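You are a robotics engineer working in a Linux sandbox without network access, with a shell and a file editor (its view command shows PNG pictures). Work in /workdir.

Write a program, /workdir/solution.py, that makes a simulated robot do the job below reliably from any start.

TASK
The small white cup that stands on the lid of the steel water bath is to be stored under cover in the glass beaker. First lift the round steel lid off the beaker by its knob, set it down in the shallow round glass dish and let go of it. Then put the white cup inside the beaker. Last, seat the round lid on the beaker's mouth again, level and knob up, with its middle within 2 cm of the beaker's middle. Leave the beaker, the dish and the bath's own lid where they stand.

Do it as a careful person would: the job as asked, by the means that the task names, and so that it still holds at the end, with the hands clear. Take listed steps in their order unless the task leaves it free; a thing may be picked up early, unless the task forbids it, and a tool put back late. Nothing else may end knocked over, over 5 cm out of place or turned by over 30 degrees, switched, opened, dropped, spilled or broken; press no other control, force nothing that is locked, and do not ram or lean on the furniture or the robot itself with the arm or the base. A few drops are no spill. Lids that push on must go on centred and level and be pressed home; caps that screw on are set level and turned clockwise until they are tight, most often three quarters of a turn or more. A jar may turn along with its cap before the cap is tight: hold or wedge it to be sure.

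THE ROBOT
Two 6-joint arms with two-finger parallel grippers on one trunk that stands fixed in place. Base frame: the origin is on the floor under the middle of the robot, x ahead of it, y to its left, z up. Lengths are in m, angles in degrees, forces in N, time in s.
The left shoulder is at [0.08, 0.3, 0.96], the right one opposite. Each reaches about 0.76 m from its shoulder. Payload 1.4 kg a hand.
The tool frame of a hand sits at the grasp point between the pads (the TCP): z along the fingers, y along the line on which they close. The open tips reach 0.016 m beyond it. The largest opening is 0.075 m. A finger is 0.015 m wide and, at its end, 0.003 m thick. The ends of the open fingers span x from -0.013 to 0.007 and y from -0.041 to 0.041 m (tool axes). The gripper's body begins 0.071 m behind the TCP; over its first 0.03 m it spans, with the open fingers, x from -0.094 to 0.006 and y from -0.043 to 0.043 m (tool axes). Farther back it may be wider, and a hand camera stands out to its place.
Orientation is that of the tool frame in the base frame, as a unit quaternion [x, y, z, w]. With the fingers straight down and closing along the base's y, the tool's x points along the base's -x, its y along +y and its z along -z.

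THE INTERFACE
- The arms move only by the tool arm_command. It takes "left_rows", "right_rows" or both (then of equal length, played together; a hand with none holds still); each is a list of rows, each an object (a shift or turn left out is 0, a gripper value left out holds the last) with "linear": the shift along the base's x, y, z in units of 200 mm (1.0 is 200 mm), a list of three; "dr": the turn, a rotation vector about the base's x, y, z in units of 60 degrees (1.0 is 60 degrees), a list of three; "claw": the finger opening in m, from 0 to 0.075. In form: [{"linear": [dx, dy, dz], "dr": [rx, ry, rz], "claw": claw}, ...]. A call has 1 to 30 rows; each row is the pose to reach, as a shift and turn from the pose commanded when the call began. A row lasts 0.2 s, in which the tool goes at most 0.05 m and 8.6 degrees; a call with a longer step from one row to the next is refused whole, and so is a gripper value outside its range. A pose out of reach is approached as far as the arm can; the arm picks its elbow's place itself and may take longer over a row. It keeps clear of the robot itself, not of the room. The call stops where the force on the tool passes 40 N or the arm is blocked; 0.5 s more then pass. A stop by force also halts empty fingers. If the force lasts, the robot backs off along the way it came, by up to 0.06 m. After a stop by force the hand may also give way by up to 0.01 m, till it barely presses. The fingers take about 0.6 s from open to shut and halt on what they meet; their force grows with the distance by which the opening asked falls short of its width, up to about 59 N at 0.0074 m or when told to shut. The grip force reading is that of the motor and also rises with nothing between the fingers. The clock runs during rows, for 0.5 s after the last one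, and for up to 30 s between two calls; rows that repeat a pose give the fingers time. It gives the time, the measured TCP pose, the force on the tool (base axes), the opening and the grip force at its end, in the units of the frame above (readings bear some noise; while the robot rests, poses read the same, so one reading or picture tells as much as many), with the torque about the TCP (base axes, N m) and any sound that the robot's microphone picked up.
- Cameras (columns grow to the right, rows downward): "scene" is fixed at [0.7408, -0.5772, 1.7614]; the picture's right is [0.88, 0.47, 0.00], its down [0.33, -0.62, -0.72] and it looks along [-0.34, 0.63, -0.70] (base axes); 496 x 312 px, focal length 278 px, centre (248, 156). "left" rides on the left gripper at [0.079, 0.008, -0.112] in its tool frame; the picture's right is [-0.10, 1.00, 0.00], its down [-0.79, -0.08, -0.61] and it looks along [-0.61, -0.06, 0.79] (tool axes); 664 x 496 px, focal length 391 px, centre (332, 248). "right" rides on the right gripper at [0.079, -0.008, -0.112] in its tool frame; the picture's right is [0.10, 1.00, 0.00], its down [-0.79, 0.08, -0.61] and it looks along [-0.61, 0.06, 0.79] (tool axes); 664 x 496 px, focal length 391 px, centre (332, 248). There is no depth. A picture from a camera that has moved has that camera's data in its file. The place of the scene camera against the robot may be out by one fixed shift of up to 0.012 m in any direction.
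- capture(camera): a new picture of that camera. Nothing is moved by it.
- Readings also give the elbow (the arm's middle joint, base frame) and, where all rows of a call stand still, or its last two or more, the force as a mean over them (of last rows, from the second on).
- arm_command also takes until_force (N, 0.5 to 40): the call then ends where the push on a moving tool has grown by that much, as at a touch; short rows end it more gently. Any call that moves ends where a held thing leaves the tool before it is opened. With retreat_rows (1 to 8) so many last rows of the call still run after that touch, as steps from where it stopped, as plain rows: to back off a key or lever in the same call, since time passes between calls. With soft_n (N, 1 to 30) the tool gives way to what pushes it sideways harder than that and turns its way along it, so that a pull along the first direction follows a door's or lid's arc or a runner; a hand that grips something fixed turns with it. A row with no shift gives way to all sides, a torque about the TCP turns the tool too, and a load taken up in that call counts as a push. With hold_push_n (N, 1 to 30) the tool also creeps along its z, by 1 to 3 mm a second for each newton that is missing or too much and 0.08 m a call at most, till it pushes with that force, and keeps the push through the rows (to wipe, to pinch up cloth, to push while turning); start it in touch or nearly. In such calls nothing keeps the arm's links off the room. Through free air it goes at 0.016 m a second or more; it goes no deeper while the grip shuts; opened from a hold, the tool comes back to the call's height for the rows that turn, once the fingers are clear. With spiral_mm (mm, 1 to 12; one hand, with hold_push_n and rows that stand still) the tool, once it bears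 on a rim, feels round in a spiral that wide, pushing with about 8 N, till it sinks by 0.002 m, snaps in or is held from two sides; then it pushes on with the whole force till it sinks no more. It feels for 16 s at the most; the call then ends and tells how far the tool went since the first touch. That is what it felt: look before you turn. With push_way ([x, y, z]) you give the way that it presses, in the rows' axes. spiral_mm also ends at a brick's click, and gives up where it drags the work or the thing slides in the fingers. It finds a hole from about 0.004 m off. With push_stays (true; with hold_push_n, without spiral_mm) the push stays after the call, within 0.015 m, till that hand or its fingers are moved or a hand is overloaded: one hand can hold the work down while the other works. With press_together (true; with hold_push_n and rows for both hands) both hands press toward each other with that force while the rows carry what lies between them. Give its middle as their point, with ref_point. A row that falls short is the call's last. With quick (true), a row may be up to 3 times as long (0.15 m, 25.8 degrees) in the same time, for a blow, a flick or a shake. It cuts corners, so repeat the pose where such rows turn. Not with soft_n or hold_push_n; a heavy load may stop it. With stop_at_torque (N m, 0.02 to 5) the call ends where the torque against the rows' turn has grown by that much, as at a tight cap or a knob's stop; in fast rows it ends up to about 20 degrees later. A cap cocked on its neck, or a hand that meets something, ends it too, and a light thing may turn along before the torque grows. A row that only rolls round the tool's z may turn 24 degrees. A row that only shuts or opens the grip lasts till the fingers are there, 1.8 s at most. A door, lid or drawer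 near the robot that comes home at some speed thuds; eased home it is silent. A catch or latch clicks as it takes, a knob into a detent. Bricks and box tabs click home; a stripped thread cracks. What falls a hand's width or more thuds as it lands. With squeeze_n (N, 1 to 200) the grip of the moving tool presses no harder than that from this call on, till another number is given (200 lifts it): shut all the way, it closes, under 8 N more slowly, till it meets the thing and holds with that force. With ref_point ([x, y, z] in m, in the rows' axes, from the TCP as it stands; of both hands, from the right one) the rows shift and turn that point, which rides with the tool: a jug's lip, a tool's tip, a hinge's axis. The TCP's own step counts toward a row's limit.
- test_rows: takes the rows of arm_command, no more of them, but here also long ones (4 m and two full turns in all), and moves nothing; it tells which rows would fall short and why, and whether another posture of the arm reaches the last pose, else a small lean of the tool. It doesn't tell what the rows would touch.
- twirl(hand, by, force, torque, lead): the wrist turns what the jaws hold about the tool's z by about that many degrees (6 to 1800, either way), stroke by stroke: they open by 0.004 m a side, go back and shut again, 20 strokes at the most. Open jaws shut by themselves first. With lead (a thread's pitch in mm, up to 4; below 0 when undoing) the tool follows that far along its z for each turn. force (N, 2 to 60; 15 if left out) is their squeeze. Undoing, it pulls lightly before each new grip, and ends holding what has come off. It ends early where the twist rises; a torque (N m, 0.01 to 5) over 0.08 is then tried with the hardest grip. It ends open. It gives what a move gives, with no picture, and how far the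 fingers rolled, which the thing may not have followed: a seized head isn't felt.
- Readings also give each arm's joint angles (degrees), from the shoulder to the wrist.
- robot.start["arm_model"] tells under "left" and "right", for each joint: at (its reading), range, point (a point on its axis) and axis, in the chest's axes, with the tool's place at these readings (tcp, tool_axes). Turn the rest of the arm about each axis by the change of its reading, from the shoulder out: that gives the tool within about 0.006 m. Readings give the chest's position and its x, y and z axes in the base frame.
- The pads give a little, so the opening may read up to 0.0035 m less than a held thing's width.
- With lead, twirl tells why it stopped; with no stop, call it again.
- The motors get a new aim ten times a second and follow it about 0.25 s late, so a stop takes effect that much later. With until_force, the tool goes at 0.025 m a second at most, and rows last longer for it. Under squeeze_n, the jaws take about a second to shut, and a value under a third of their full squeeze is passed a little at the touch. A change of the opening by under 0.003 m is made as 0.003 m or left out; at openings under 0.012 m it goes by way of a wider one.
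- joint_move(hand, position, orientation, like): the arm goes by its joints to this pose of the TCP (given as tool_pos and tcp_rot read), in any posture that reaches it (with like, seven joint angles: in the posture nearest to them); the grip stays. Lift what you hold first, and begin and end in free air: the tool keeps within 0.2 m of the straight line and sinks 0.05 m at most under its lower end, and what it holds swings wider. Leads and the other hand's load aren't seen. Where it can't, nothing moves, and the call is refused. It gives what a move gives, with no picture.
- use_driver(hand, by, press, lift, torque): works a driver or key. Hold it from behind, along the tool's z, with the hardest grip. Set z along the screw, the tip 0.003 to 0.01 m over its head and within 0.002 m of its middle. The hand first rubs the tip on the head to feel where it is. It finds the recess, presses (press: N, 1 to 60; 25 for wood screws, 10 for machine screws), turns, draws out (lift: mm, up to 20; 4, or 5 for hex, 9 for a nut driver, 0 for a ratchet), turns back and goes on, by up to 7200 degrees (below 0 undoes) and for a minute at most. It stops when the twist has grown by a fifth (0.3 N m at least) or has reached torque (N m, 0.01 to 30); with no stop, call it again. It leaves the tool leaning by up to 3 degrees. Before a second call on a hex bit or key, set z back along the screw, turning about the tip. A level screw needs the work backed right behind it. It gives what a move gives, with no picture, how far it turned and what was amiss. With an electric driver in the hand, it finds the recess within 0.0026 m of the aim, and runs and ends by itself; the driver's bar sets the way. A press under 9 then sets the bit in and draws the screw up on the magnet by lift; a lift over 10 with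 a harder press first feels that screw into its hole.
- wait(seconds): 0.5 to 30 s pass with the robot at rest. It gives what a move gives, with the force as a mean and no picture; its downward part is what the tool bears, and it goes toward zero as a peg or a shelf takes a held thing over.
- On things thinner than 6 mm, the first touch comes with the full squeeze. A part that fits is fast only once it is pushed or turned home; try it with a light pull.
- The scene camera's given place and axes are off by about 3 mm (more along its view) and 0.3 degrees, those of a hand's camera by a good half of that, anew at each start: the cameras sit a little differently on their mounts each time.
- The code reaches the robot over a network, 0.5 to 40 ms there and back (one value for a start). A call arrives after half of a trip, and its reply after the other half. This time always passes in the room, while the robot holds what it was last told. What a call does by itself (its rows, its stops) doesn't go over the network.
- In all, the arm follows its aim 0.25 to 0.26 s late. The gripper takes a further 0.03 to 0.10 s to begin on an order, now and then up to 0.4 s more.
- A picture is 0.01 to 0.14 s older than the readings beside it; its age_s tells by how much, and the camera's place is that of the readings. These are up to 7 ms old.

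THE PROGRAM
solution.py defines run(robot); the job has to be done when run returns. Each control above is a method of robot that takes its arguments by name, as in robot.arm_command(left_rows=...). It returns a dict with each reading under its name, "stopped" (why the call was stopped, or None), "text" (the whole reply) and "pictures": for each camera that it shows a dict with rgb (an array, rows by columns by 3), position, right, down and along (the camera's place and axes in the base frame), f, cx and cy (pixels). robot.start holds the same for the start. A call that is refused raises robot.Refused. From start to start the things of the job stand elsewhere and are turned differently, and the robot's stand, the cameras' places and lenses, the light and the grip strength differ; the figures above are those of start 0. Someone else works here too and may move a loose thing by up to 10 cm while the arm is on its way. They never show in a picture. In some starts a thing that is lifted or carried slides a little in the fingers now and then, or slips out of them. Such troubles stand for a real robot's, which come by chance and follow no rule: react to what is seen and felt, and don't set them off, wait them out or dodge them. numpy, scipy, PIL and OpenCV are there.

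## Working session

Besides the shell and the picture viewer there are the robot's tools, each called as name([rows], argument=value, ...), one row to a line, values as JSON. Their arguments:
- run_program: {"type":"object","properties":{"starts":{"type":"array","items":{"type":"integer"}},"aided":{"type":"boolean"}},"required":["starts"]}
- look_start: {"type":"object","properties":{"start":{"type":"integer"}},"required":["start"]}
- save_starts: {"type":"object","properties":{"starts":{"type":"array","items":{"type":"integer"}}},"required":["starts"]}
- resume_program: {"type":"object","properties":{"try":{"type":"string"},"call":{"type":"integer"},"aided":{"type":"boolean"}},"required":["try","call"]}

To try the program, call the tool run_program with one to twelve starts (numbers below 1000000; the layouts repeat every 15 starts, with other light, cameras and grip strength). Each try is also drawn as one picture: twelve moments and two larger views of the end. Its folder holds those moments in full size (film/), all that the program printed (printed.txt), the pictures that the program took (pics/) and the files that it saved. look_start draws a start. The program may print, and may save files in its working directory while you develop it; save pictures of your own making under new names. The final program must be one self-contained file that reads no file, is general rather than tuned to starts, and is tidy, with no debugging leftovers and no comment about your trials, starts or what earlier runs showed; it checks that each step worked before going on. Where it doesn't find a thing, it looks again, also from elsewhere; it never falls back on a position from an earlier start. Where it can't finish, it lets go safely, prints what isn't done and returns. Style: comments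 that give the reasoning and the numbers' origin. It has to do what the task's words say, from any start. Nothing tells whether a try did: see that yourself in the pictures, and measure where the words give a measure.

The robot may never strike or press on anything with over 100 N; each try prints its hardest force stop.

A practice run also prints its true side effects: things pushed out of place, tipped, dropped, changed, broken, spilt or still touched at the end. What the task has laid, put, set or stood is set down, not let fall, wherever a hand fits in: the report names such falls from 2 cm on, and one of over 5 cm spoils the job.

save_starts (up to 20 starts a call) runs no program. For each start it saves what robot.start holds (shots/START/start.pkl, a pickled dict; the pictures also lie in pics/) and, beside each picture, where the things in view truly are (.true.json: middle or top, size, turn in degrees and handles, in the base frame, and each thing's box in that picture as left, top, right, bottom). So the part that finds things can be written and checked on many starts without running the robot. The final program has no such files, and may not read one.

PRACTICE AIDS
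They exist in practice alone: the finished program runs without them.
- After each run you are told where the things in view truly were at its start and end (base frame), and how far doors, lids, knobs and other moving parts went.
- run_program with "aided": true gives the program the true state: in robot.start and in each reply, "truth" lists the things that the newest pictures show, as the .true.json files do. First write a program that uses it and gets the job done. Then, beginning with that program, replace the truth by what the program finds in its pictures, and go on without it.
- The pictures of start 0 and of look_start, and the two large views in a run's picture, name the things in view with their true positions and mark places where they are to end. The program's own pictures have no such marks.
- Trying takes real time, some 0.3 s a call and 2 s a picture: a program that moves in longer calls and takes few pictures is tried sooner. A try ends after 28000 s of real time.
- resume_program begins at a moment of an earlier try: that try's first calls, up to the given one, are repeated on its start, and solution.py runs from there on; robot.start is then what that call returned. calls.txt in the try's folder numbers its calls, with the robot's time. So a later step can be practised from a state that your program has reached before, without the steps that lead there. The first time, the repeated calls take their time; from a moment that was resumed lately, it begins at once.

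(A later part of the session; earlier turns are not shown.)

```bash
cd /workdir && wc -l src/*.py && cat src/a_head.py src/b_vision.py
```

```text
   90 src/a_head.py
  247 src/b_vision.py
  235 src/c_arm.py
  173 src/c_plan.py
  454 src/d_job.py
 1199 total
"""Stores the white cup under cover in the glass beaker."""

from collections import namedtuple
from itertools import chain, islice, tee

import cv2
import numpy as np
from scipy.spatial.distance import cdist
from scipy.spatial.transform import Rotation

UP = np.array([0.0, 0.0, 1.0])

BENCH = 0.900
BATH_TOP = 1.187
BEAKER_RIM = BENCH + 0.095
DISH_RIM = BENCH + 0.014
GLASS_FLOOR = BENCH + 0.003
BEAKER_BORE = 0.0315
CUP_HEIGHT, CUP_RADIUS = 0.021, 0.015
KNOB_HEIGHT = 0.022
HANDLE_RADIUS = 0.004
HANDLE_ROD = np.array([[0, 0, z] for z in (4, 9, 14, 19, 24, 28)] + [[0, -1, 32.5], [0, -3.5, 36.5], [0, -7.5, 39]]
                      + [[0, -y, 40] for y in range(12, 74, 8)]) / 1000
HANDLE_ROD = np.vstack([HANDLE_ROD, HANDLE_ROD[::-1] * [1, -1, 1] - [0, 0.148, 0]])
TIP_HOLD = np.array([0.006, 0.0, 0.0163])
PORCH = np.array([-0.07, 0.0, 0.0])

FINGER = np.array([[6.9, 14.8, -30.0], [6.5, 7.5, -11.7], [6.2, 2.7, 16.3],
                   [5.4, 0.1, 16.3], [-7.6, 0.0, 14.6], [-33.7, 0.9, -18.0]]) / 1000
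FINGER_ROOT = np.array([[7.0, 27.0, -54.0], [-56.0, 1.0, -46.0]]) / 1000


class Trouble(Exception):
    """A step did not work out; it may be tried again."""


class Blocked(Trouble):
    """A hand has met something on its way."""


def turn(vector):
    return cv2.Rodrigues(np.asarray(vector, float))[0]


def turn_between(new, old):
    return Rotation.from_matrix(new @ old.T).as_rotvec()


Stance = namedtuple("Stance", "yaw pitch roll", defaults=[0.0])


def attitude(stances):
    angles = np.multiply(stances, [1, -1, 1]) + [0, 180, 0]
    return Rotation.from_euler("ZYZ", angles, degrees=True).as_matrix()


def heading(yaw):
    return np.stack([np.cos(np.radians(yaw)), np.sin(np.radians(yaw)), np.zeros(np.shape(yaw))], -1)


def unit(vectors):
    return vectors / np.linalg.norm(vectors, axis=-1, keepdims=True)


def at_height(point, height):
    return np.array([point[0], point[1], height])


def apart(a, b):
    return np.linalg.norm((a - b)[..., :2], axis=-1)


def grid(*ranges):
    return np.stack(np.meshgrid(*ranges, indexing="ij"), -1).reshape(-1, len(ranges))


def climb(rate, start, steps):
    pattern = grid(*[[0.0, -1.0, 1.0]] * len(steps)) @ steps
    scale = 1.0
    for _ in range(60):
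        trials = start + scale * pattern
        scores = rate(trials)
        best = np.argmax(scores)
        start = trials[best]
        if best == 0:
            scale /= 2
            if scale < 0.1:
                break
    return start, scores[best]


EDGE, CALM, RISE, FALL, DARK, LIGHT = range(6)


def arc(radius, height, first, last, kind, count):
    angle = np.radians(first + (last - first) * (np.arange(count) + 0.5) / count)
    cos, sin, zero = np.cos(angle), np.sin(angle), np.zeros(count)
    return np.c_[radius * cos, radius * sin, zero + height, -sin, cos, zero, zero + kind, zero]


def line(start, end, kind, count):
    start, end = np.array(start, float), np.array(end, float)
    points = start + ((np.arange(count) + 0.5) / count)[:, None] * (end - start)
    return np.c_[points, np.tile([*(end - start), kind, 0], (count, 1))]


def flanks(low_radius, low, high_radius, high, kind, count):
    foot, top = np.array([0.1 * low_radius, low_radius, low]), np.array([0.1 * high_radius, high_radius, high])
    return np.vstack([line(foot, top, kind, count), line(top * [1, -1, 1], foot * [1, -1, 1], kind, count)])


DISH = arc(0.0435, -0.0005, 0, 360, DARK, 56)
BEAKER = np.vstack([arc(0.0352, -0.0016, -105, 105, RISE, 20), arc(0.0336, -0.0008, -105, 105, FALL, 20),
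                    arc(0.0344, -0.0008, 105, 255, DARK, 16)])
KNOB = np.vstack([arc(0.0064, 0.0084, -80, 80, EDGE, 4), flanks(0.0046, 0.009, 0.0046, 0.015, EDGE, 3),
                  flanks(0.01, 0.02, 0.01, 0.024, EDGE, 2), arc(0.0092, 0.0252, 110, 250, EDGE, 7),
                  arc(0.0085, 0.0178, -70, 70, EDGE, 5)])
LID = np.vstack([arc(0.0337, 0.004, 60, 300, EDGE, 28), arc(0.0337, 0.004, -60, 60, LIGHT, 8),
                 arc(0.034, 0.0003, -80, 80, EDGE, 12), arc(0.0268, 0.0077, -100, 100, EDGE, 8), KNOB])
COVERED_BEAKER = np.vstack([LID, BEAKER[:40]])
CUP_FROM_SIDE = np.vstack([arc(0.0138, 0.021, 0, 360, LIGHT, 12), flanks(0.0152, 0.0172, 0.0152, 0.0205, EDGE, 3),
                           flanks(0.012, 0.002, 0.0135, 0.016, EDGE, 8), arc(0.012, -0.0004, -75, 75, RISE, 10),
                           arc(0.0152, 0.0173, -75, 75, FALL, 10)])
CUP_FROM_ABOVE = np.vstack([arc(0.0137, 0.021, 0, 360, RISE, 32), arc(0.0146, 0.021, -110, 110, LIGHT, 10),
                            flanks(0.0153, 0.0172, 0.0153, 0.0205, FALL, 2), arc(0.0153, 0.0171, -75, 75, FALL, 6),
                            flanks(0.0125, 0.002, 0.0144, 0.015, FALL, 6), arc(0.0118, 0.0005, -75, 75, FALL, 8)])
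CUP_WALL = np.vstack([flanks(0.012, 0.001, 0.0142, 0.016, FALL, 8), flanks(0.0153, 0.0172, 0.0153, 0.0205, FALL, 2)]
                     + [line([0, side * 0.019, z], [0, side * 0.03, z], CALM, 6) for side in (1, -1) for z in (0, 0.021)])
CUP_BASE_FIRST = np.vstack([CUP_WALL, arc(0.0118, 0.0, 90, 270, RISE, 12), arc(0.0118, 0.0, -80, 80, EDGE, 6),
                            arc(0.0152, 0.0208, -90, 90, RISE, 14), arc(0.0146, 0.0172, -70, 70, EDGE, 6)])
CUP_MOUTH_FIRST = np.vstack([CUP_WALL, arc(0.0137, 0.021, 0, 360, RISE, 16), arc(0.0152, 0.0208, 90, 270, FALL, 8),
                             arc(0.0146, 0.021, -80, 80, LIGHT, 4), arc(0.0118, 0.0005, -80, 80, FALL, 12)])
HANDLE = np.c_[HANDLE_ROD, np.gradient(HANDLE_ROD, axis=0)][np.r_[:10, 13, 20, 24:34, :3, 31:34]]
HANDLE = np.vstack([np.c_[HANDLE, np.tile([kind, sign * aside], (len(HANDLE), 1))]
                    for kind, aside in ((EDGE, 0.0038), (CALM, 0.0065)) for sign in (1, -1)]
                   + [line([-0.003, y - 0.0025, 0], [-0.003, y + 0.0025, 0], EDGE, 5) for y in HANDLE_ROD[[0, -1], 1]])


class View:
    def __init__(self, picture, pos, rot, eye, eye_axes, width):
        self.grey = cv2.cvtColor(picture["rgb"], cv2.COLOR_RGB2GRAY)
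        self.focal, self.middle = picture["f"], np.array([picture["cx"], picture["cy"]]) - 0.5
        self.pos, self.rot, self.width = pos, rot, width
        self.origin, self.axes = pos + rot @ eye, rot @ eye_axes
        hidden = np.zeros(self.grey.shape, np.uint8)
        for sign in (1, -1):
            corners = np.vstack([FINGER_ROOT[:1], FINGER, FINGER_ROOT[1:]]) + [0, width / 2, 0]
            pixels = self.project(pos + (corners * [1, sign, 1]) @ rot.T)
            cv2.fillPoly(hidden, [pixels.round().astype(np.int32)], 1)
        hidden[int(self.project(pos + rot @ [0.007, 0, -0.05])[1]):] = 1
        self.free = (1 - cv2.dilate(hidden, np.ones((7, 7), np.uint8))).astype(np.float32)
        self.filtered = {}

    def project(self, points):
        local = (points - self.origin) @ self.axes
        return local[..., :2] / np.maximum(local[..., 2:], 1e-3) * self.focal + self.middle

    def rays(self, pixels):
        flat = (pixels - self.middle) / self.focal
        return np.concatenate([flat, np.ones_like(flat[..., :1])], -1) @ self.axes.T

    def straight_edges(self):
        found = cv2.createLineSegmentDetector().detect(self.grey)[0]
        ends = np.zeros((0, 2, 2)) if found is None else found.reshape(-1, 2, 2).astype(float)
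        length = np.linalg.norm(ends[:, 0] - ends[:, 1], axis=1)
        column, row = ends.mean(1).astype(int).T
        keep = (length > 18) & (cv2.erode(self.free, np.ones((15, 15)))[row, column] > 0)
        rays = self.rays(ends[keep])
        return unit(np.cross(rays[:, 0], rays[:, 1])) @ self.rot, np.minimum(length[keep], 120)

    def slopes(self, blur):
        if blur not in self.filtered:
            smooth = cv2.GaussianBlur(self.grey.astype(np.float32), (0, 0), blur)
            first = [cv2.Sobel(smooth, -1, *order, scale=blur / 8) for order in ((1, 0), (0, 1))]
            second = [cv2.Sobel(smooth, -1, *order, scale=blur ** 2 / 4) for order in ((2, 0), (1, 1), (0, 2))]
            self.filtered[blur] = cv2.merge(first + second + [self.free])
        return self.filtered[blur]

    def respond(self, outline, places, frames, blur, faint):
        frames, outline = (frames @ self.axes).astype(np.float32), outline.astype(np.float32)
        points = outline[:, :3] @ frames + ((places - self.origin) @ self.axes).astype(np.float32)[:, None]
        ways = outline[:, 3:6] @ frames
        depth = np.maximum(points[..., 2], 1e-3)
        x, y = points[..., 0] / depth, points[..., 1] / depth
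        nx, ny = y * ways[..., 2] - ways[..., 1], ways[..., 0] - x * ways[..., 2]
        size = np.hypot(nx, ny) + 1e-9
        nx, ny = nx / size, ny / size
        aside = outline[:, 7] / depth * np.hypot(1, x * nx + y * ny)
        x, y = x + nx * aside, y + ny * aside
        focal, column, row = np.float32([self.focal, *self.middle])
        seen = cv2.remap(self.slopes(blur), x * focal + column, y * focal + row, cv2.INTER_LINEAR)
        gx, gy, gxx, gxy, gyy, free = np.moveaxis(seen, -1, 0)
        across = gx * nx + gy * ny
        bend = gxx * nx * nx + 2 * gxy * nx * ny + gyy * ny * ny
        kind = outline[:, 6].astype(int)
        signal = np.where(kind >= DARK, bend, np.where(kind <= CALM, np.abs(across), across))
        signal = np.where((kind == FALL) | (kind == LIGHT), -signal, signal)
        clutter = np.where(kind >= DARK, np.abs(gxx + gyy - bend) + np.abs(across) / 2, np.abs(gy * nx - gx * ny))
        value = (signal - clutter) / (np.abs(signal) + clutter + faint)
        return np.where(kind == CALM, -np.maximum(value, 0), value), free

    def facing(self, places, axes):
        axes = np.broadcast_to(axes, places.shape)
        side = unit(np.cross(axes, self.origin - places))
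        return np.stack([np.cross(side, axes), side, axes], 1)

    def match(self, outline, places, axes=UP, blur=1.1, faint=3.0, least_seen=0.65):
        frames = np.tile(np.eye(3), (len(places), 1, 1)) if axes is None else self.facing(places, axes)
        scores = []
        for first in range(0, len(places), 200):
            value, free = self.respond(outline, places[first:first + 200], frames[first:first + 200], blur, faint)
            scores.append((value * free).sum(1) / np.maximum(free.sum(1), least_seen * len(outline)))
        return np.concatenate(scores)

    def pixel_steps(self, outline, place):
        ray = place - self.origin
        distance = np.linalg.norm(ray)
        side = unit(np.cross(ray, UP))
        steps = [side, np.cross(ray, side) / distance, ray / np.abs(outline[:, :2]).max()]
        return np.array(steps) * distance / self.focal

    def fit(self, guise, seed):
        outline, height, _, axis, blur, mark = guise
        steps = self.pixel_steps(outline, seed)

        def rate(places):
            return self.match(outline, places, axis, blur) - 0.01 * ((places[:, 2] - height) / 0.004) ** 2

        trials = seed + grid(np.arange(-4, 5), np.arange(-4, 5), np.arange(-3, 4)) @ steps
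        place, score = climb(rate, trials[np.argmax(rate(trials))], steps / 2)
        if mark is not None:
            around = place + grid([-1, 0, 1], np.arange(-2, 3), [0]) @ steps
            score = min(score, 2.5 * self.match(mark, around, axis, faint=12.0).max())
        return place, score

    def best_fit(self, guise, places):
        if len(places) == 0:
            return None, 0.0
        scores = self.match(guise.outline, places, guise.axis, 1.64 * guise.blur, 2.0)
        pixels, fits = self.project(places), []
        for _ in range(5):
            best = np.argmax(scores)
            fits.append(self.fit(guise, places[best]))
            scores[np.linalg.norm(pixels - pixels[best], axis=1) < 8] = -1
        return max(fits, key=lambda found: found[1])

    def track(self, guise, place):
        steps = self.pixel_steps(guise.outline, place)
        span = 0.012 / np.linalg.norm(steps[0])
        across = np.arange(-span, span, 3)
        return self.best_fit(guise, place + grid(across, across, [-1.5, 0, 1.5]) @ steps)

    def search(self, guise, allowed):
        (rows, columns), height = self.grey.shape, guise.height
        rays = self.rays(grid(np.arange(0.0, columns, 3), np.arange(-30.0, 0.7 * rows, 3)))
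        rays = rays[rays[:, 2] * (height - self.origin[2]) > 1e-6]
        places = self.origin + rays * ((height - self.origin[2]) / rays[:, 2:])
        return self.best_fit(guise, places[allowed(places)])

    def hide(self, outline, place, axis):
        pixels = self.project(place + outline[:, :3] @ self.facing(place[None], axis)[0])
        hull = cv2.convexHull(pixels.round().astype(np.int32))
        cv2.fillPoly(self.free, [hull], 0)
        cv2.polylines(self.free, [hull], True, 0, 7)
        self.filtered = {}

    def fit_handle(self, near, span):
        def rater(blur):
            def rate(places):
                return self.match(HANDLE, places, None, blur, 2.0, 1.0) - 0.02 * np.sum(((places - near) / span) ** 2, 1)
            return rate

        trials = near + grid(*[np.arange(-far, far, step) for far, step in zip(span, (0.004, 0.002, 0.002))])
        seeds = trials[np.argsort(-rater(1.8)(trials))[:8]]
        steps = self.pixel_steps(HANDLE, seeds[0])
        foot, score = max((climb(rater(1.1), seed, steps) for seed in seeds), key=lambda found: found[1])
        width = 2 * HANDLE_RADIUS * self.focal / np.linalg.norm(foot - self.origin)
        cv2.polylines(self.free, [self.project(foot + HANDLE_ROD).round().astype(np.int32)], False, 0, int(width) + 2)
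        self.filtered = {}
        return foot, score

    def bench_edge(self):
        ahead = np.arange(0.5, 0.24, -0.002)
        points = grid(ahead, self.origin[1] + np.linspace(-0.08, 0.08, 33), [BENCH])
        pixels = self.project(points).reshape(len(ahead), -1, 2).astype(np.float32)
        seen = cv2.remap(self.grey, pixels, None, cv2.INTER_LINEAR, borderMode=cv2.BORDER_REPLICATE) + 1.0
        darker = np.flatnonzero(np.quantile(seen[3:] / seen[:-3], 0.7, axis=1) < 0.85)
        if len(darker) == 0:
            raise Trouble("the bench's edge is not in view")
        return ahead[darker[0] + 3]

    def fit_held(self, outline, place, axis, pivot):
        """pivot: height on the thing's axis about which it may have tilted."""
        hinge = place + axis * pivot
        tilts = unit(np.array([np.cross(self.rot[:, 1], axis), self.rot[:, 1]]))

        def unpack(trials):
            axes = unit(axis + trials[:, 3:] @ tilts)
            return trials[:, :3] - axes * pivot, axes

        def rater(blur):
            def rate(trials):
                moved = np.linalg.norm(trials[:, :3] - hinge, axis=1) / 0.006
                tilted = np.linalg.norm(trials[:, 3:], axis=1) / 0.15
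                return self.match(outline, *unpack(trials), blur=blur) - 0.01 * (moved ** 2 + tilted ** 2)
            return rate

        steps = np.diag([0, 0, 0, 1, 1]) / self.focal * 0.14 / np.abs(outline[:, :2]).max()
        steps[:3, :3] = self.pixel_steps(outline, hinge)
        trials = np.r_[hinge, 0, 0] + grid(np.arange(-6, 7, 3), np.arange(-24, 25, 3), np.arange(-3, 4, 1.5),
                                           np.arange(-12, 13, 3), [0]) @ steps
        scores = rater(1.8)(trials)
        fits = [climb(rater(1.1), trials[i], steps) for i in np.argsort(-scores)[:3]]
        best, score = max(fits, key=lambda found: found[1])
        places, axes = unpack(best[None])
        return places[0], axes[0], score


def camera_shift(views):
    def rater(blur):
        def rate(shifts):
            total = 0.0
            for view in views:
                parts = []
                for sign, kind in ((1, RISE), (-1, FALL)):
                    corners = (FINGER + [0, view.width / 2, 0]) * [1, sign, 1]
                    parts += [line(a, b, kind, n) for a, b, n in zip(corners, corners[1:], (6, 12, 2, 6, 8))]
                frames = np.broadcast_to(view.rot.T, (len(shifts), 3, 3))
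                total += view.respond(np.vstack(parts), view.pos - shifts @ view.rot.T, frames, blur, 15.0)[0].mean(1)
            return total / len(views)
        return rate

    trials = grid(*[np.arange(-0.0075, 0.008, 0.0015)] * 3)
    steps = views[0].axes.T @ views[0].rot * [[0.0004], [0.0004], [0.001]]
    rough, _ = climb(rater(2.0), trials[np.argmax(rater(2.0)(trials))], steps)
    return climb(rater(1.0), rough, steps / 2)
```

```bash
cd /workdir && cat src/c_arm.py src/c_plan.py
```

```text
TCP = np.zeros(3)
WRIST = np.array([-0.044, 0.0, -0.166])
Load = namedtuple("Load", "thing least_width foot axis stance")


class Arm:
    def __init__(self, robot, side):
        self.robot, self.side = robot, side
        start = robot.start
        model = start["arm_model"][side]
        self.real = [i for i, axis in enumerate(model["axis"]) if np.any(axis)]
        chest = np.array(start["chest position"])
        self.zero = np.radians(model["at"])[self.real]
        self.limits = np.radians(model["range"])[self.real]
        self.pivots = np.array(model["point"])[self.real] + chest
        self.axes = unit(np.array(model["axis"])[self.real])
        self.tool_pos = np.array(model["tcp"]) + chest
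        self.tool_rot = Rotation.from_matrix(np.array(model["tool_axes"]).T).as_matrix()
        self.offset, self.anchor, self.slack = np.zeros(6), np.zeros(3), np.zeros(6)
        self.read(start)
        self.home, self.stance, self.load = self.joints, Stance(0, 0), None
        picture = start["pictures"][side]
        self.eye = self.rot.T @ (picture["position"] - self.pos)
        camera = Rotation.from_matrix(np.array([picture[key] for key in ("right", "down", "along")]).T)
        self.eye_axes = self.rot.T @ camera.as_matrix()

    def forward(self, joints):
        rot, shift, pivots, axes = np.eye(3), np.zeros(3), [], []
        for pivot, axis, angle in zip(self.pivots, self.axes, joints - self.zero):
            pivots.append(rot @ pivot + shift)
            axes.append(rot @ axis)
            rot = rot @ turn(axis * angle)
            shift = pivots[-1] - rot @ pivot
        pos = rot @ self.tool_pos + shift
        return pos, rot @ self.tool_rot, np.hstack([np.cross(axes, pos - pivots), axes]).T

    def inverse(self, pos, rot, joints):
        for _ in range(30):
            at, facing, jacobian = self.forward(joints)
            error = np.r_[pos - at, turn_between(rot, facing)]
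            if np.abs(error).max() < 2e-5:
                break
            for _ in range(2):
                step = np.linalg.solve(jacobian.T @ jacobian + 1e-5 * np.eye(6), jacobian.T @ error)
                if joints[2] > np.radians(16) or step[2] >= 0:
                    break
                jacobian[:, 2] = 0
            joints = joints + step / max(1.0, np.abs(step).max() / 0.3)
            joints[2] = max(joints[2], np.radians(16))
        return joints

    def pose(self, joints):
        pos, rot, _ = self.forward(joints + self.offset)
        return pos - self.anchor, rot

    def solve(self, pos, rot, joints):
        return self.inverse(pos + self.anchor, rot, joints + self.offset) - self.offset

    def reaches(self, pos, rot):
        joints = self.solve(pos, rot, self.joints)
        elbow, spare = np.degrees(joints[2]), np.degrees(((self.limits.T - joints) * [[-1], [1]]).min(0))
        stretch = np.interp(elbow, [27, 42, 70], [2.5, 1, 0])
        wrist_margin = 6 + np.degrees(max(self.offset[3], 0)) * (1 + min(stretch, 1)) + 4 * stretch
        return (np.linalg.norm(self.pose(joints)[0] - pos) < 0.001 and elbow > 27 and spare.min() > 3
                and spare[3] > wrist_margin)

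    def wrists(self, pos, rots):
        wrist = pos + self.anchor + rots @ WRIST - self.pivots[0]
        outward, fingers = unit(wrist * [1, 1, 0]), rots[:, :, 2]
        return wrist, outward, unit(outward * np.sum(outward * fingers, 1, keepdims=True) + fingers * UP)

    def within_reach(self, pos, rots):
        wrist, outward, last_link = self.wrists(pos, rots)
        shoulder = 0.02 * outward + (self.pivots[1] - self.pivots[0]) * UP
        return np.linalg.norm(wrist - 0.074 * last_link - shoulder, axis=1) < 0.512

    def reachable(self, points, stance, hold=TCP):
        pitches = np.r_[np.arange(stance.pitch, 91), stance.pitch - np.arange(1, 11)]
        for yaw, pitch in grid(np.linspace(stance.yaw, self.azimuth(points[0]), 4), pitches):
            rot = attitude([yaw, pitch, stance.roll])
            if all(self.reaches(point - rot @ hold, rot) for point in points):
                return Stance(yaw, pitch, stance.roll)
        raise Trouble("out of the %s arm's reach" % self.side)

    def azimuth(self, point):
        x, y, _ = point - self.pivots[0]
        return np.degrees(np.arctan2(y, x))

    def read(self, reply):
        pos = np.array(reply[self.side + "_tool_pos"])
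        rot = Rotation.from_quat(reply[self.side + "_tcp_rot"]).as_matrix()
        self.joints = self.inverse(pos, rot, np.radians(reply[self.side + "_joint angles"])[self.real])
        self.pos, self.rot = self.pose(self.joints)
        self.width = reply[self.side + "_width"]

    def send(self, rows, **options):
        try:
            reply = self.robot.arm_command(**{self.side + "_rows": rows}, **options)
        except self.robot.Refused as refusal:
            raise Trouble("the %s arm refuses the move (%s)" % (self.side, refusal))
        self.read(reply)
        stopped = reply["stopped"] or ""
        if stopped:
            self.slack = np.zeros(6)
        if self.load and (self.width < self.load.least_width or "left the tool" in stopped):
            self.report_loss()
        if stopped:
            raise Blocked("the %s arm %s" % (self.side, stopped))

    def report_loss(self):
        lost, self.load = self.load.thing, None
        lost.place = None
        raise Trouble("the %s has slipped out of the fingers" % lost.name)

    def move(self, pos, rot, step=0.035):
        shift, swing = pos - self.pos, turn_between(rot, self.rot)
        count = int(max(1, np.ceil(np.linalg.norm(shift) / step), np.ceil(np.linalg.norm(swing) / np.radians(6))))
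        count = min(count, 29)
        from_pos, from_rot, _ = self.forward(self.joints + self.slack)
        joints, rows = self.joints, []
        for share in np.arange(1, count + 1) / count:
            goal = self.solve(self.pos + shift * share, turn(swing * share) @ self.rot, joints)
            stretch = apart(self.pos + shift * share, self.pivots[0])
            play = np.radians([0.14, 1.15 * stretch, 0.25, 0.28, 0.15, 0.2])
            moving = np.abs(goal - joints) > np.radians(0.06) / count
            self.slack = np.where(moving, np.sign(goal - joints) * play, self.slack)
            joints = goal
            to_pos, to_rot, _ = self.forward(joints + self.slack)
            rows.append({"linear": ((to_pos - from_pos) / 0.2).tolist(),
                         "dr": (np.degrees(turn_between(to_rot, from_rot)) / 60).tolist()})
        self.send(rows + rows[-1:])
        self.slack = self.slack + 0.5 * (joints - self.joints)

    def at(self, hold):
        return self.pos + self.rot @ hold

    def go(self, point, stance=None, hold=TCP, step=0.035):
        self.stance = self.reachable([point], stance or self.stance, hold)
        rot = attitude(self.stance)
        self.move(point - rot @ hold, rot, step)

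    def settle(self, point, stance=None, hold=TCP):
        for again in range(4):
            before = self.at(hold)
            self.go(point, stance, hold, step=0.01)
            miss = np.linalg.norm(point - self.at(hold))
            if miss < 0.0015:
                break
            stuck = again and miss > 0.007 and np.linalg.norm(self.at(hold) - before) < 0.5 * miss
            if stuck or miss > 0.014:
                raise Blocked("something is in the %s hand's way" % self.side)

    def travel(self, point, stance, hold, height):
        here = self.at(hold)
        if apart(point, here) > 0.04:
            if here[2] < height - 0.005:
                self.go(at_height(here, height), None, hold)
            near, far = sorted((here, point), key=lambda end: end[0])
            if np.abs(far - near)[:2].min() > 0.015 and max(near[1], far[1]) > -0.2:
                self.go(np.array([near[0], far[1], max(height, here[2])]), stance, hold)
            if point[2] < height - 0.005:
                self.go(at_height(point, height), stance, hold)
        self.go(point, stance, hold)

    def grip(self, width, **options):
        self.send([{"claw": float(width)}], **options)

    def seize(self, thing, squeeze, narrowest, widest, shut=0.0):
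        foot, axis, opening = self.rot.T @ (thing.place - self.pos), self.rot.T @ thing.guise.axis, self.width
        self.grip(shut, squeeze_n=squeeze)
        if not narrowest < self.width < widest:
            self.grip(opening)
            raise Trouble("the fingers have missed the %s" % thing.name)
        self.load = Load(thing, (self.width + 2 * shut) / 3, foot, axis, self.stance)

    def release(self, width):
        self.load = None
        self.grip(width)

    def carry(self, point, stance=None, step=0.035):
        self.go(point, stance, self.load.foot, step)

    def levelled(self, stance):
        x, y, z = self.load.axis
        if attitude(stance)[2] @ self.load.axis > np.cos(np.radians(6)):
            return stance
        return Stance(stance.yaw, *np.degrees([np.arccos(-z), np.arctan2(y, -x)]))

    def look_past_load(self, outline, pivot):
        view, load = self.look(), self.load
        foot, axis, score = view.fit_held(outline, self.at(load.foot), self.rot @ load.axis, pivot)
        if score < 0.12:
            self.report_loss()
        if score > 0.25:
            self.load = load = load._replace(foot=self.rot.T @ (foot - self.pos), axis=self.rot.T @ axis)
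        view.hide(outline, self.at(load.foot), self.rot @ load.axis)
        return view

    def shoot(self):
        return self.robot.capture(camera=self.side)["pictures"][self.side], self.joints, self.width

    def view(self, shot):
        picture, joints, width = shot
        return View(picture, *self.pose(joints), self.eye, self.eye_axes, width)

    def look(self):
        return self.view(self.shoot())

    def calibrate(self, shots):
        shift, score = camera_shift([self.view(shot) for shot in shots])
        if score < 0.3:
            raise Trouble("the %s camera does not show its fingers" % self.side)
        self.eye = self.eye + shift
        edges = [(shot[1], *self.view(shot).straight_edges()) for shot in shots]

        def rater(spread):
            def rate(offsets):
                votes = 0.0
                for joints, normals, lengths in edges:
                    _, rot, jacobian = self.forward(joints)
                    turns = [Rotation.from_rotvec(offsets[:, [i]] * jacobian[3:, 3 + i]) for i in range(3)]
                    rots = (turns[0] * turns[1] * turns[2]).as_matrix() @ rot
                    miss = np.abs(rots @ normals.T).min(1)
                    votes += np.exp(-(miss / spread) ** 2 / 2) @ lengths
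                return votes
            return rate

        trials = grid(*[np.radians(np.arange(-9.0, 9.5))] * 3)
        best = trials[np.argmax(np.concatenate([rater(0.014)(some) for some in np.array_split(trials, 60)]))]
        best, _ = climb(rater(0.008), best, np.radians(0.5) * np.eye(3))
        self.offset = np.r_[0, 0, 0, best]
        self.anchor = self.forward(self.home + self.offset)[0] - self.forward(self.home)[0]
        self.pos, self.rot = self.pose(self.joints)



def rod(start, end):
    return np.linspace(start, end, int(np.linalg.norm(np.subtract(end, start)) / 0.007) + 2)


def ring(middle, radius, thickness):
    points = middle + arc(radius, 0, 0, 360, EDGE, int(radius / 0.001))[:, :3]
    return np.c_[points, np.full(len(points), thickness)]


def box_gap(points, low, high):
    beyond = np.maximum(np.float32(low) - points, points - np.float32(high))
    return np.linalg.norm(np.maximum(beyond, 0), axis=-1) + np.minimum(beyond.max(-1), 0)


SECTIONS = np.array([[-62, -90, 27], [-54, -88, 27], [-44, -66, 22], [-30, -46, 14.8], [-12, -29, 7.5],
                     [16.3, -6.5, 2.7]]) / 1000
FINGER_BACK, MOTOR_RADIUS = 0.0066, 0.034

BATH_BOX = np.array([[-0.098, -0.36, -0.3], [0.45, 0.071, 0.0]])
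BATH_CORNER = rod([-0.094, -0.356, -0.28, 0.006], [-0.094, -0.356, -0.08, 0.006])
PUMP_BOX = np.array([[-0.24, 0.12, -0.3], [0.016, 0.29, -0.175]])
HANDLE_BALLS = np.c_[HANDLE_ROD, np.full(len(HANDLE_ROD), HANDLE_RADIUS)]
FLOW_METER = np.vstack([rod([0.014, 0.103, 0.101, 0.014], [0.07, 0.103, 0.101, 0.014])[::2],
                        rod([0.047, 0.103, 0.115, 0.014], [0.047, 0.103, 0.22, 0.014])[::2]])


class Space:
    def __init__(self, arm, boxes, balls, origin=np.zeros(3)):
        self.arm, self.boxes, self.balls, self.origin = arm, boxes, balls, origin
        self.camera = arm.eye - 0.012 * arm.eye_axes[:, 2]

    def motors(self, pos, rots):
        _, outward, last_link = self.arm.wrists(self.origin + pos, rots)
        return pos + rots @ WRIST + 0.065 * np.cross(last_link, np.cross(UP, outward))

    def gap(self, pos, rots, width, balls):
        local = np.float32((balls[:, :3] - pos[:, None]) @ rots)
        x, y, z = np.moveaxis(local, -1, 0)
        edge, thick = (np.interp(z, SECTIONS[:, 0], SECTIONS[:, i]) for i in (1, 2))
        outward = np.abs(y) - width / 2
        gaps = [np.maximum.reduce([x - FINGER_BACK, 0.75 * (edge - x), -outward, 0.93 * (outward - thick),
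                                   z - SECTIONS[-1, 0], -0.071 - z]),
                box_gap(local, [-0.094, -0.043, -0.09], [0.006, 0.043, -0.068]),
                box_gap(local, [-0.02, width / 2 - 0.045, -0.071], [0.006, width / 2, -0.056]),
                box_gap(local, [-0.09, -width / 2, -0.071], [-0.068, 0.045 - width / 2, -0.056]),
                np.maximum(np.hypot(x - WRIST[0], y) - 0.029, z + 0.08),
                np.linalg.norm(local - self.camera, axis=-1) - 0.016,
                np.linalg.norm(balls[:, :3] - self.motors(pos, rots)[:, None], axis=-1) - MOTOR_RADIUS]
        return (np.minimum.reduce(gaps) - balls[:, 3]).min(1)

    def room(self, pos, rots, width):
        corners = [[x, side * (width / 2 + thick), z, -0.003] for z, edge, thick in SECTIONS
                   for x in (edge, FINGER_BACK) for side in (1, -1)]
        stalk = np.linspace(np.r_[self.camera, 0.016], np.r_[WRIST[0], 0, -0.13, 0], 5)
        hand = np.vstack([corners, stalk, grid([-0.094, 0.006], [-0.043, 0.043], [-0.09], [0])])
        rooms = []
        for first in range(0, len(pos), 200):
            some = pos[first:first + 200], rots[first:first + 200]
            points = np.float32(some[0][:, None] + hand[:, :3] @ some[1].swapaxes(1, 2))
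            gaps = [(box_gap(points, *box) - hand[:, 3]).min(1) for box in self.boxes]
            gaps += [box_gap(self.motors(*some), *box) - MOTOR_RADIUS for box in self.boxes]
            rooms.append(np.min(gaps + [self.gap(*some, width, self.balls)], 0))
        return np.concatenate(rooms)

    def room_along(self, pos, rots, width, shifts):
        return np.min([self.room(pos + share * shifts, rots, width) for share in np.arange(1, 7) / 6], 0)

    def room_from_above(self, points, stances, hold, width):
        rots = attitude(stances)
        pos = points - rots @ hold
        above = 0.1 * UP - 0.03 * heading(stances[:, 0])
        room = np.minimum(self.room(pos, rots, width), self.room_along(pos, rots, width, above))
        return np.where(self.arm.within_reach(pos, rots), room, -1)

    def choose(self, points, stances, costs, hold, width):
        points = np.broadcast_to(points, stances.shape)
        room = self.room_from_above(points, stances, hold, width)
        for i in np.argsort(costs - np.minimum(room, 0.012))[:100]:
            rot = attitude(stances[i])
            if room[i] > 0.003 and self.arm.reaches(points[i] - rot @ hold, rot):
                return Stance(*stances[i])
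        return None


UNDER_BAR, PAST_LEG = (0.075, (75, 90)), (0.0, (0, 10, 20, 30, 45))
PUSHES = [(0.075, (90,), 0, -0.0065, 0), (*UNDER_BAR, 90, 0.002, 0), (*UNDER_BAR, 90, 0.005, 12),
          (*PAST_LEG, 90, 0.003, 0), (*PAST_LEG, 90, 0.009, 25)]

Plan = namedtuple("Plan", "stance width hold start way stroke room")


def awkwardness(cups):
    from_bar = np.hypot(cups[..., 0], np.maximum(cups[..., 1], 0))
    return np.linalg.norm((cups - [0.05, 0.037, 0]) * [0.4, 1, 0], axis=-1) + 3 * np.maximum(0.05 - from_bar, 0)


class BathPlanner(Space):
    """Works in the frame of the handle's left foot."""

    WAYS = np.array([[0.09, 0.0], [0.09, 0.02], [0.09, 0.045], [0.09, 0.08], [0.05, 0.05], [0.05, 0.08]])

    def __init__(self, arm, foot, cup, berth):
        super().__init__(arm, [BATH_BOX], np.vstack([HANDLE_BALLS, FLOW_METER + [0, 0, 0, berth]]), foot)
        self.cup = cup - foot
        self.cup_wall = np.vstack([ring(self.cup + 0.019 * UP, 0.013, 0.002), ring(self.cup + 0.01 * UP, 0.011, 0.002)])

    def way_in(self, pos, rots, width, fetching):
        back = -unit(rots[:, :, 2] * [1, 1, 0])
        ways = np.array([length * back + rise * UP for length, rise in self.WAYS])
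        rooms = []
        for way in ways:
            room = [self.room_along(pos, rots, width, way), self.room_along(pos + way, rots, width, PORCH)]
            room += [self.gap(pos + share * way, rots, width, self.cup_wall) + 0.008 for share in (0.1, 0.2, 0.35)]
            if fetching:
                cups = self.cup_wall[:, :3] + np.linspace(0 * way, way, 12)[:, :, None]
                room.append(cdist(cups.reshape(-1, 3), HANDLE_ROD).reshape(12, len(pos), -1).min((0, 2)) - 0.006)
                room.append(way[:, 2] / 2)
            rooms.append(np.where(self.arm.within_reach(self.origin + pos + way, rots), np.min(room, 0), -1))
        best = np.argmax(rooms, 0), np.arange(len(pos))
        return ways[best], np.array(rooms)[best]

    def place(self, stances, hold, starts, width):
        rots = attitude(stances)
        pos = self.cup + starts - rots @ hold
        return pos, rots, np.where(self.arm.within_reach(self.origin + pos, rots), self.room(pos, rots, width), -1)

    def grip(self):
        options = grid(np.arange(-48, 16, 3), np.arange(50, 87, 2), np.arange(-12, 25, 4), [0.003, 0.007])
        stances, width = options[:, :3], 0.037
        starts = options[:, 3:] * heading(stances[:, 0]) + 0.011 * UP
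        cost = np.abs(options - [0, 50, 0, 0.007]) @ [2e-5, 1e-4, 1e-4, 0.4]
        pos, rots, room = self.place(stances, TIP_HOLD, starts, width)
        top = np.argsort(cost - np.minimum(room, 0.012))[:100]
        ways, way_room = self.way_in(pos[top], rots[top], width, True)
        room = np.minimum(room[top], way_room)
        best = np.argmin(cost[top] - np.minimum(room, 0.012))
        return Plan(Stance(*stances[top[best]]), width, TIP_HOLD, starts[top[best]], ways[best], None, room[best])

    def push(self, width, rolls, face, past, slip):
        options = grid(np.arange(-64, 13, 4), np.arange(68, 89, 2), rolls, [0.009, 0.014])
        stances, heights = options[:, :3], options[:, 3:]
        ahead, aside, along = (heading(stances[:, 0] + face + angle) for angle in (-90, 0, slip))
        hold = TIP_HOLD - [0, width / 2, 0]
        starts = past * ahead - (CUP_RADIUS + 0.003) * aside + heights * UP
        pos, rots, room = self.place(stances, hold, starts, width)
        keep = np.flatnonzero(room >= min(room.max(), 0))
        lengths = np.arange(0.004, 0.036 if slip else 0.08, 0.004)[:, None, None]
        strokes = lengths * along[keep]
        rooms = np.array([np.minimum(room[keep], self.room(pos[keep] + s, rots[keep], width)) for s in strokes])
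        rooms = np.minimum.accumulate(rooms)
        pushed, drawn = lengths * np.cos(np.radians(slip)) - 0.004, 0.42 * lengths * np.sin(np.radians(slip))
        gain = awkwardness(self.cup) - awkwardness(self.cup + pushed * aside[keep] - drawn * ahead[keep])

        def worth(gain, room):
            return np.where(gain > 0.006, gain, -1) + 4 * np.minimum(room, 0.004) + 2 * np.minimum(room, 0.008)

        length, top = np.unravel_index(np.argsort(-worth(gain, rooms), None)[:30], gain.shape)
        ways, way_room = self.way_in(pos[keep[top]], rots[keep[top]], width, False)
        room = np.minimum(rooms[length, top], way_room)
        worths = worth(gain[length, top], room)
        best = np.argmax(worths)
        index = keep[top[best]]
        return worths[best], Plan(Stance(*stances[index]), width, hold, starts[index], ways[best],
                                  strokes[length[best], top[best]], room[best])

    def plan(self):
        grip = self.grip()
        if grip.room > 0.0045:
            return grip
        worth, push = max((self.push(*manner) for manner in PUSHES), key=lambda option: option[0])
        return push if worth > -0.5 and push.room > grip.room else grip
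```

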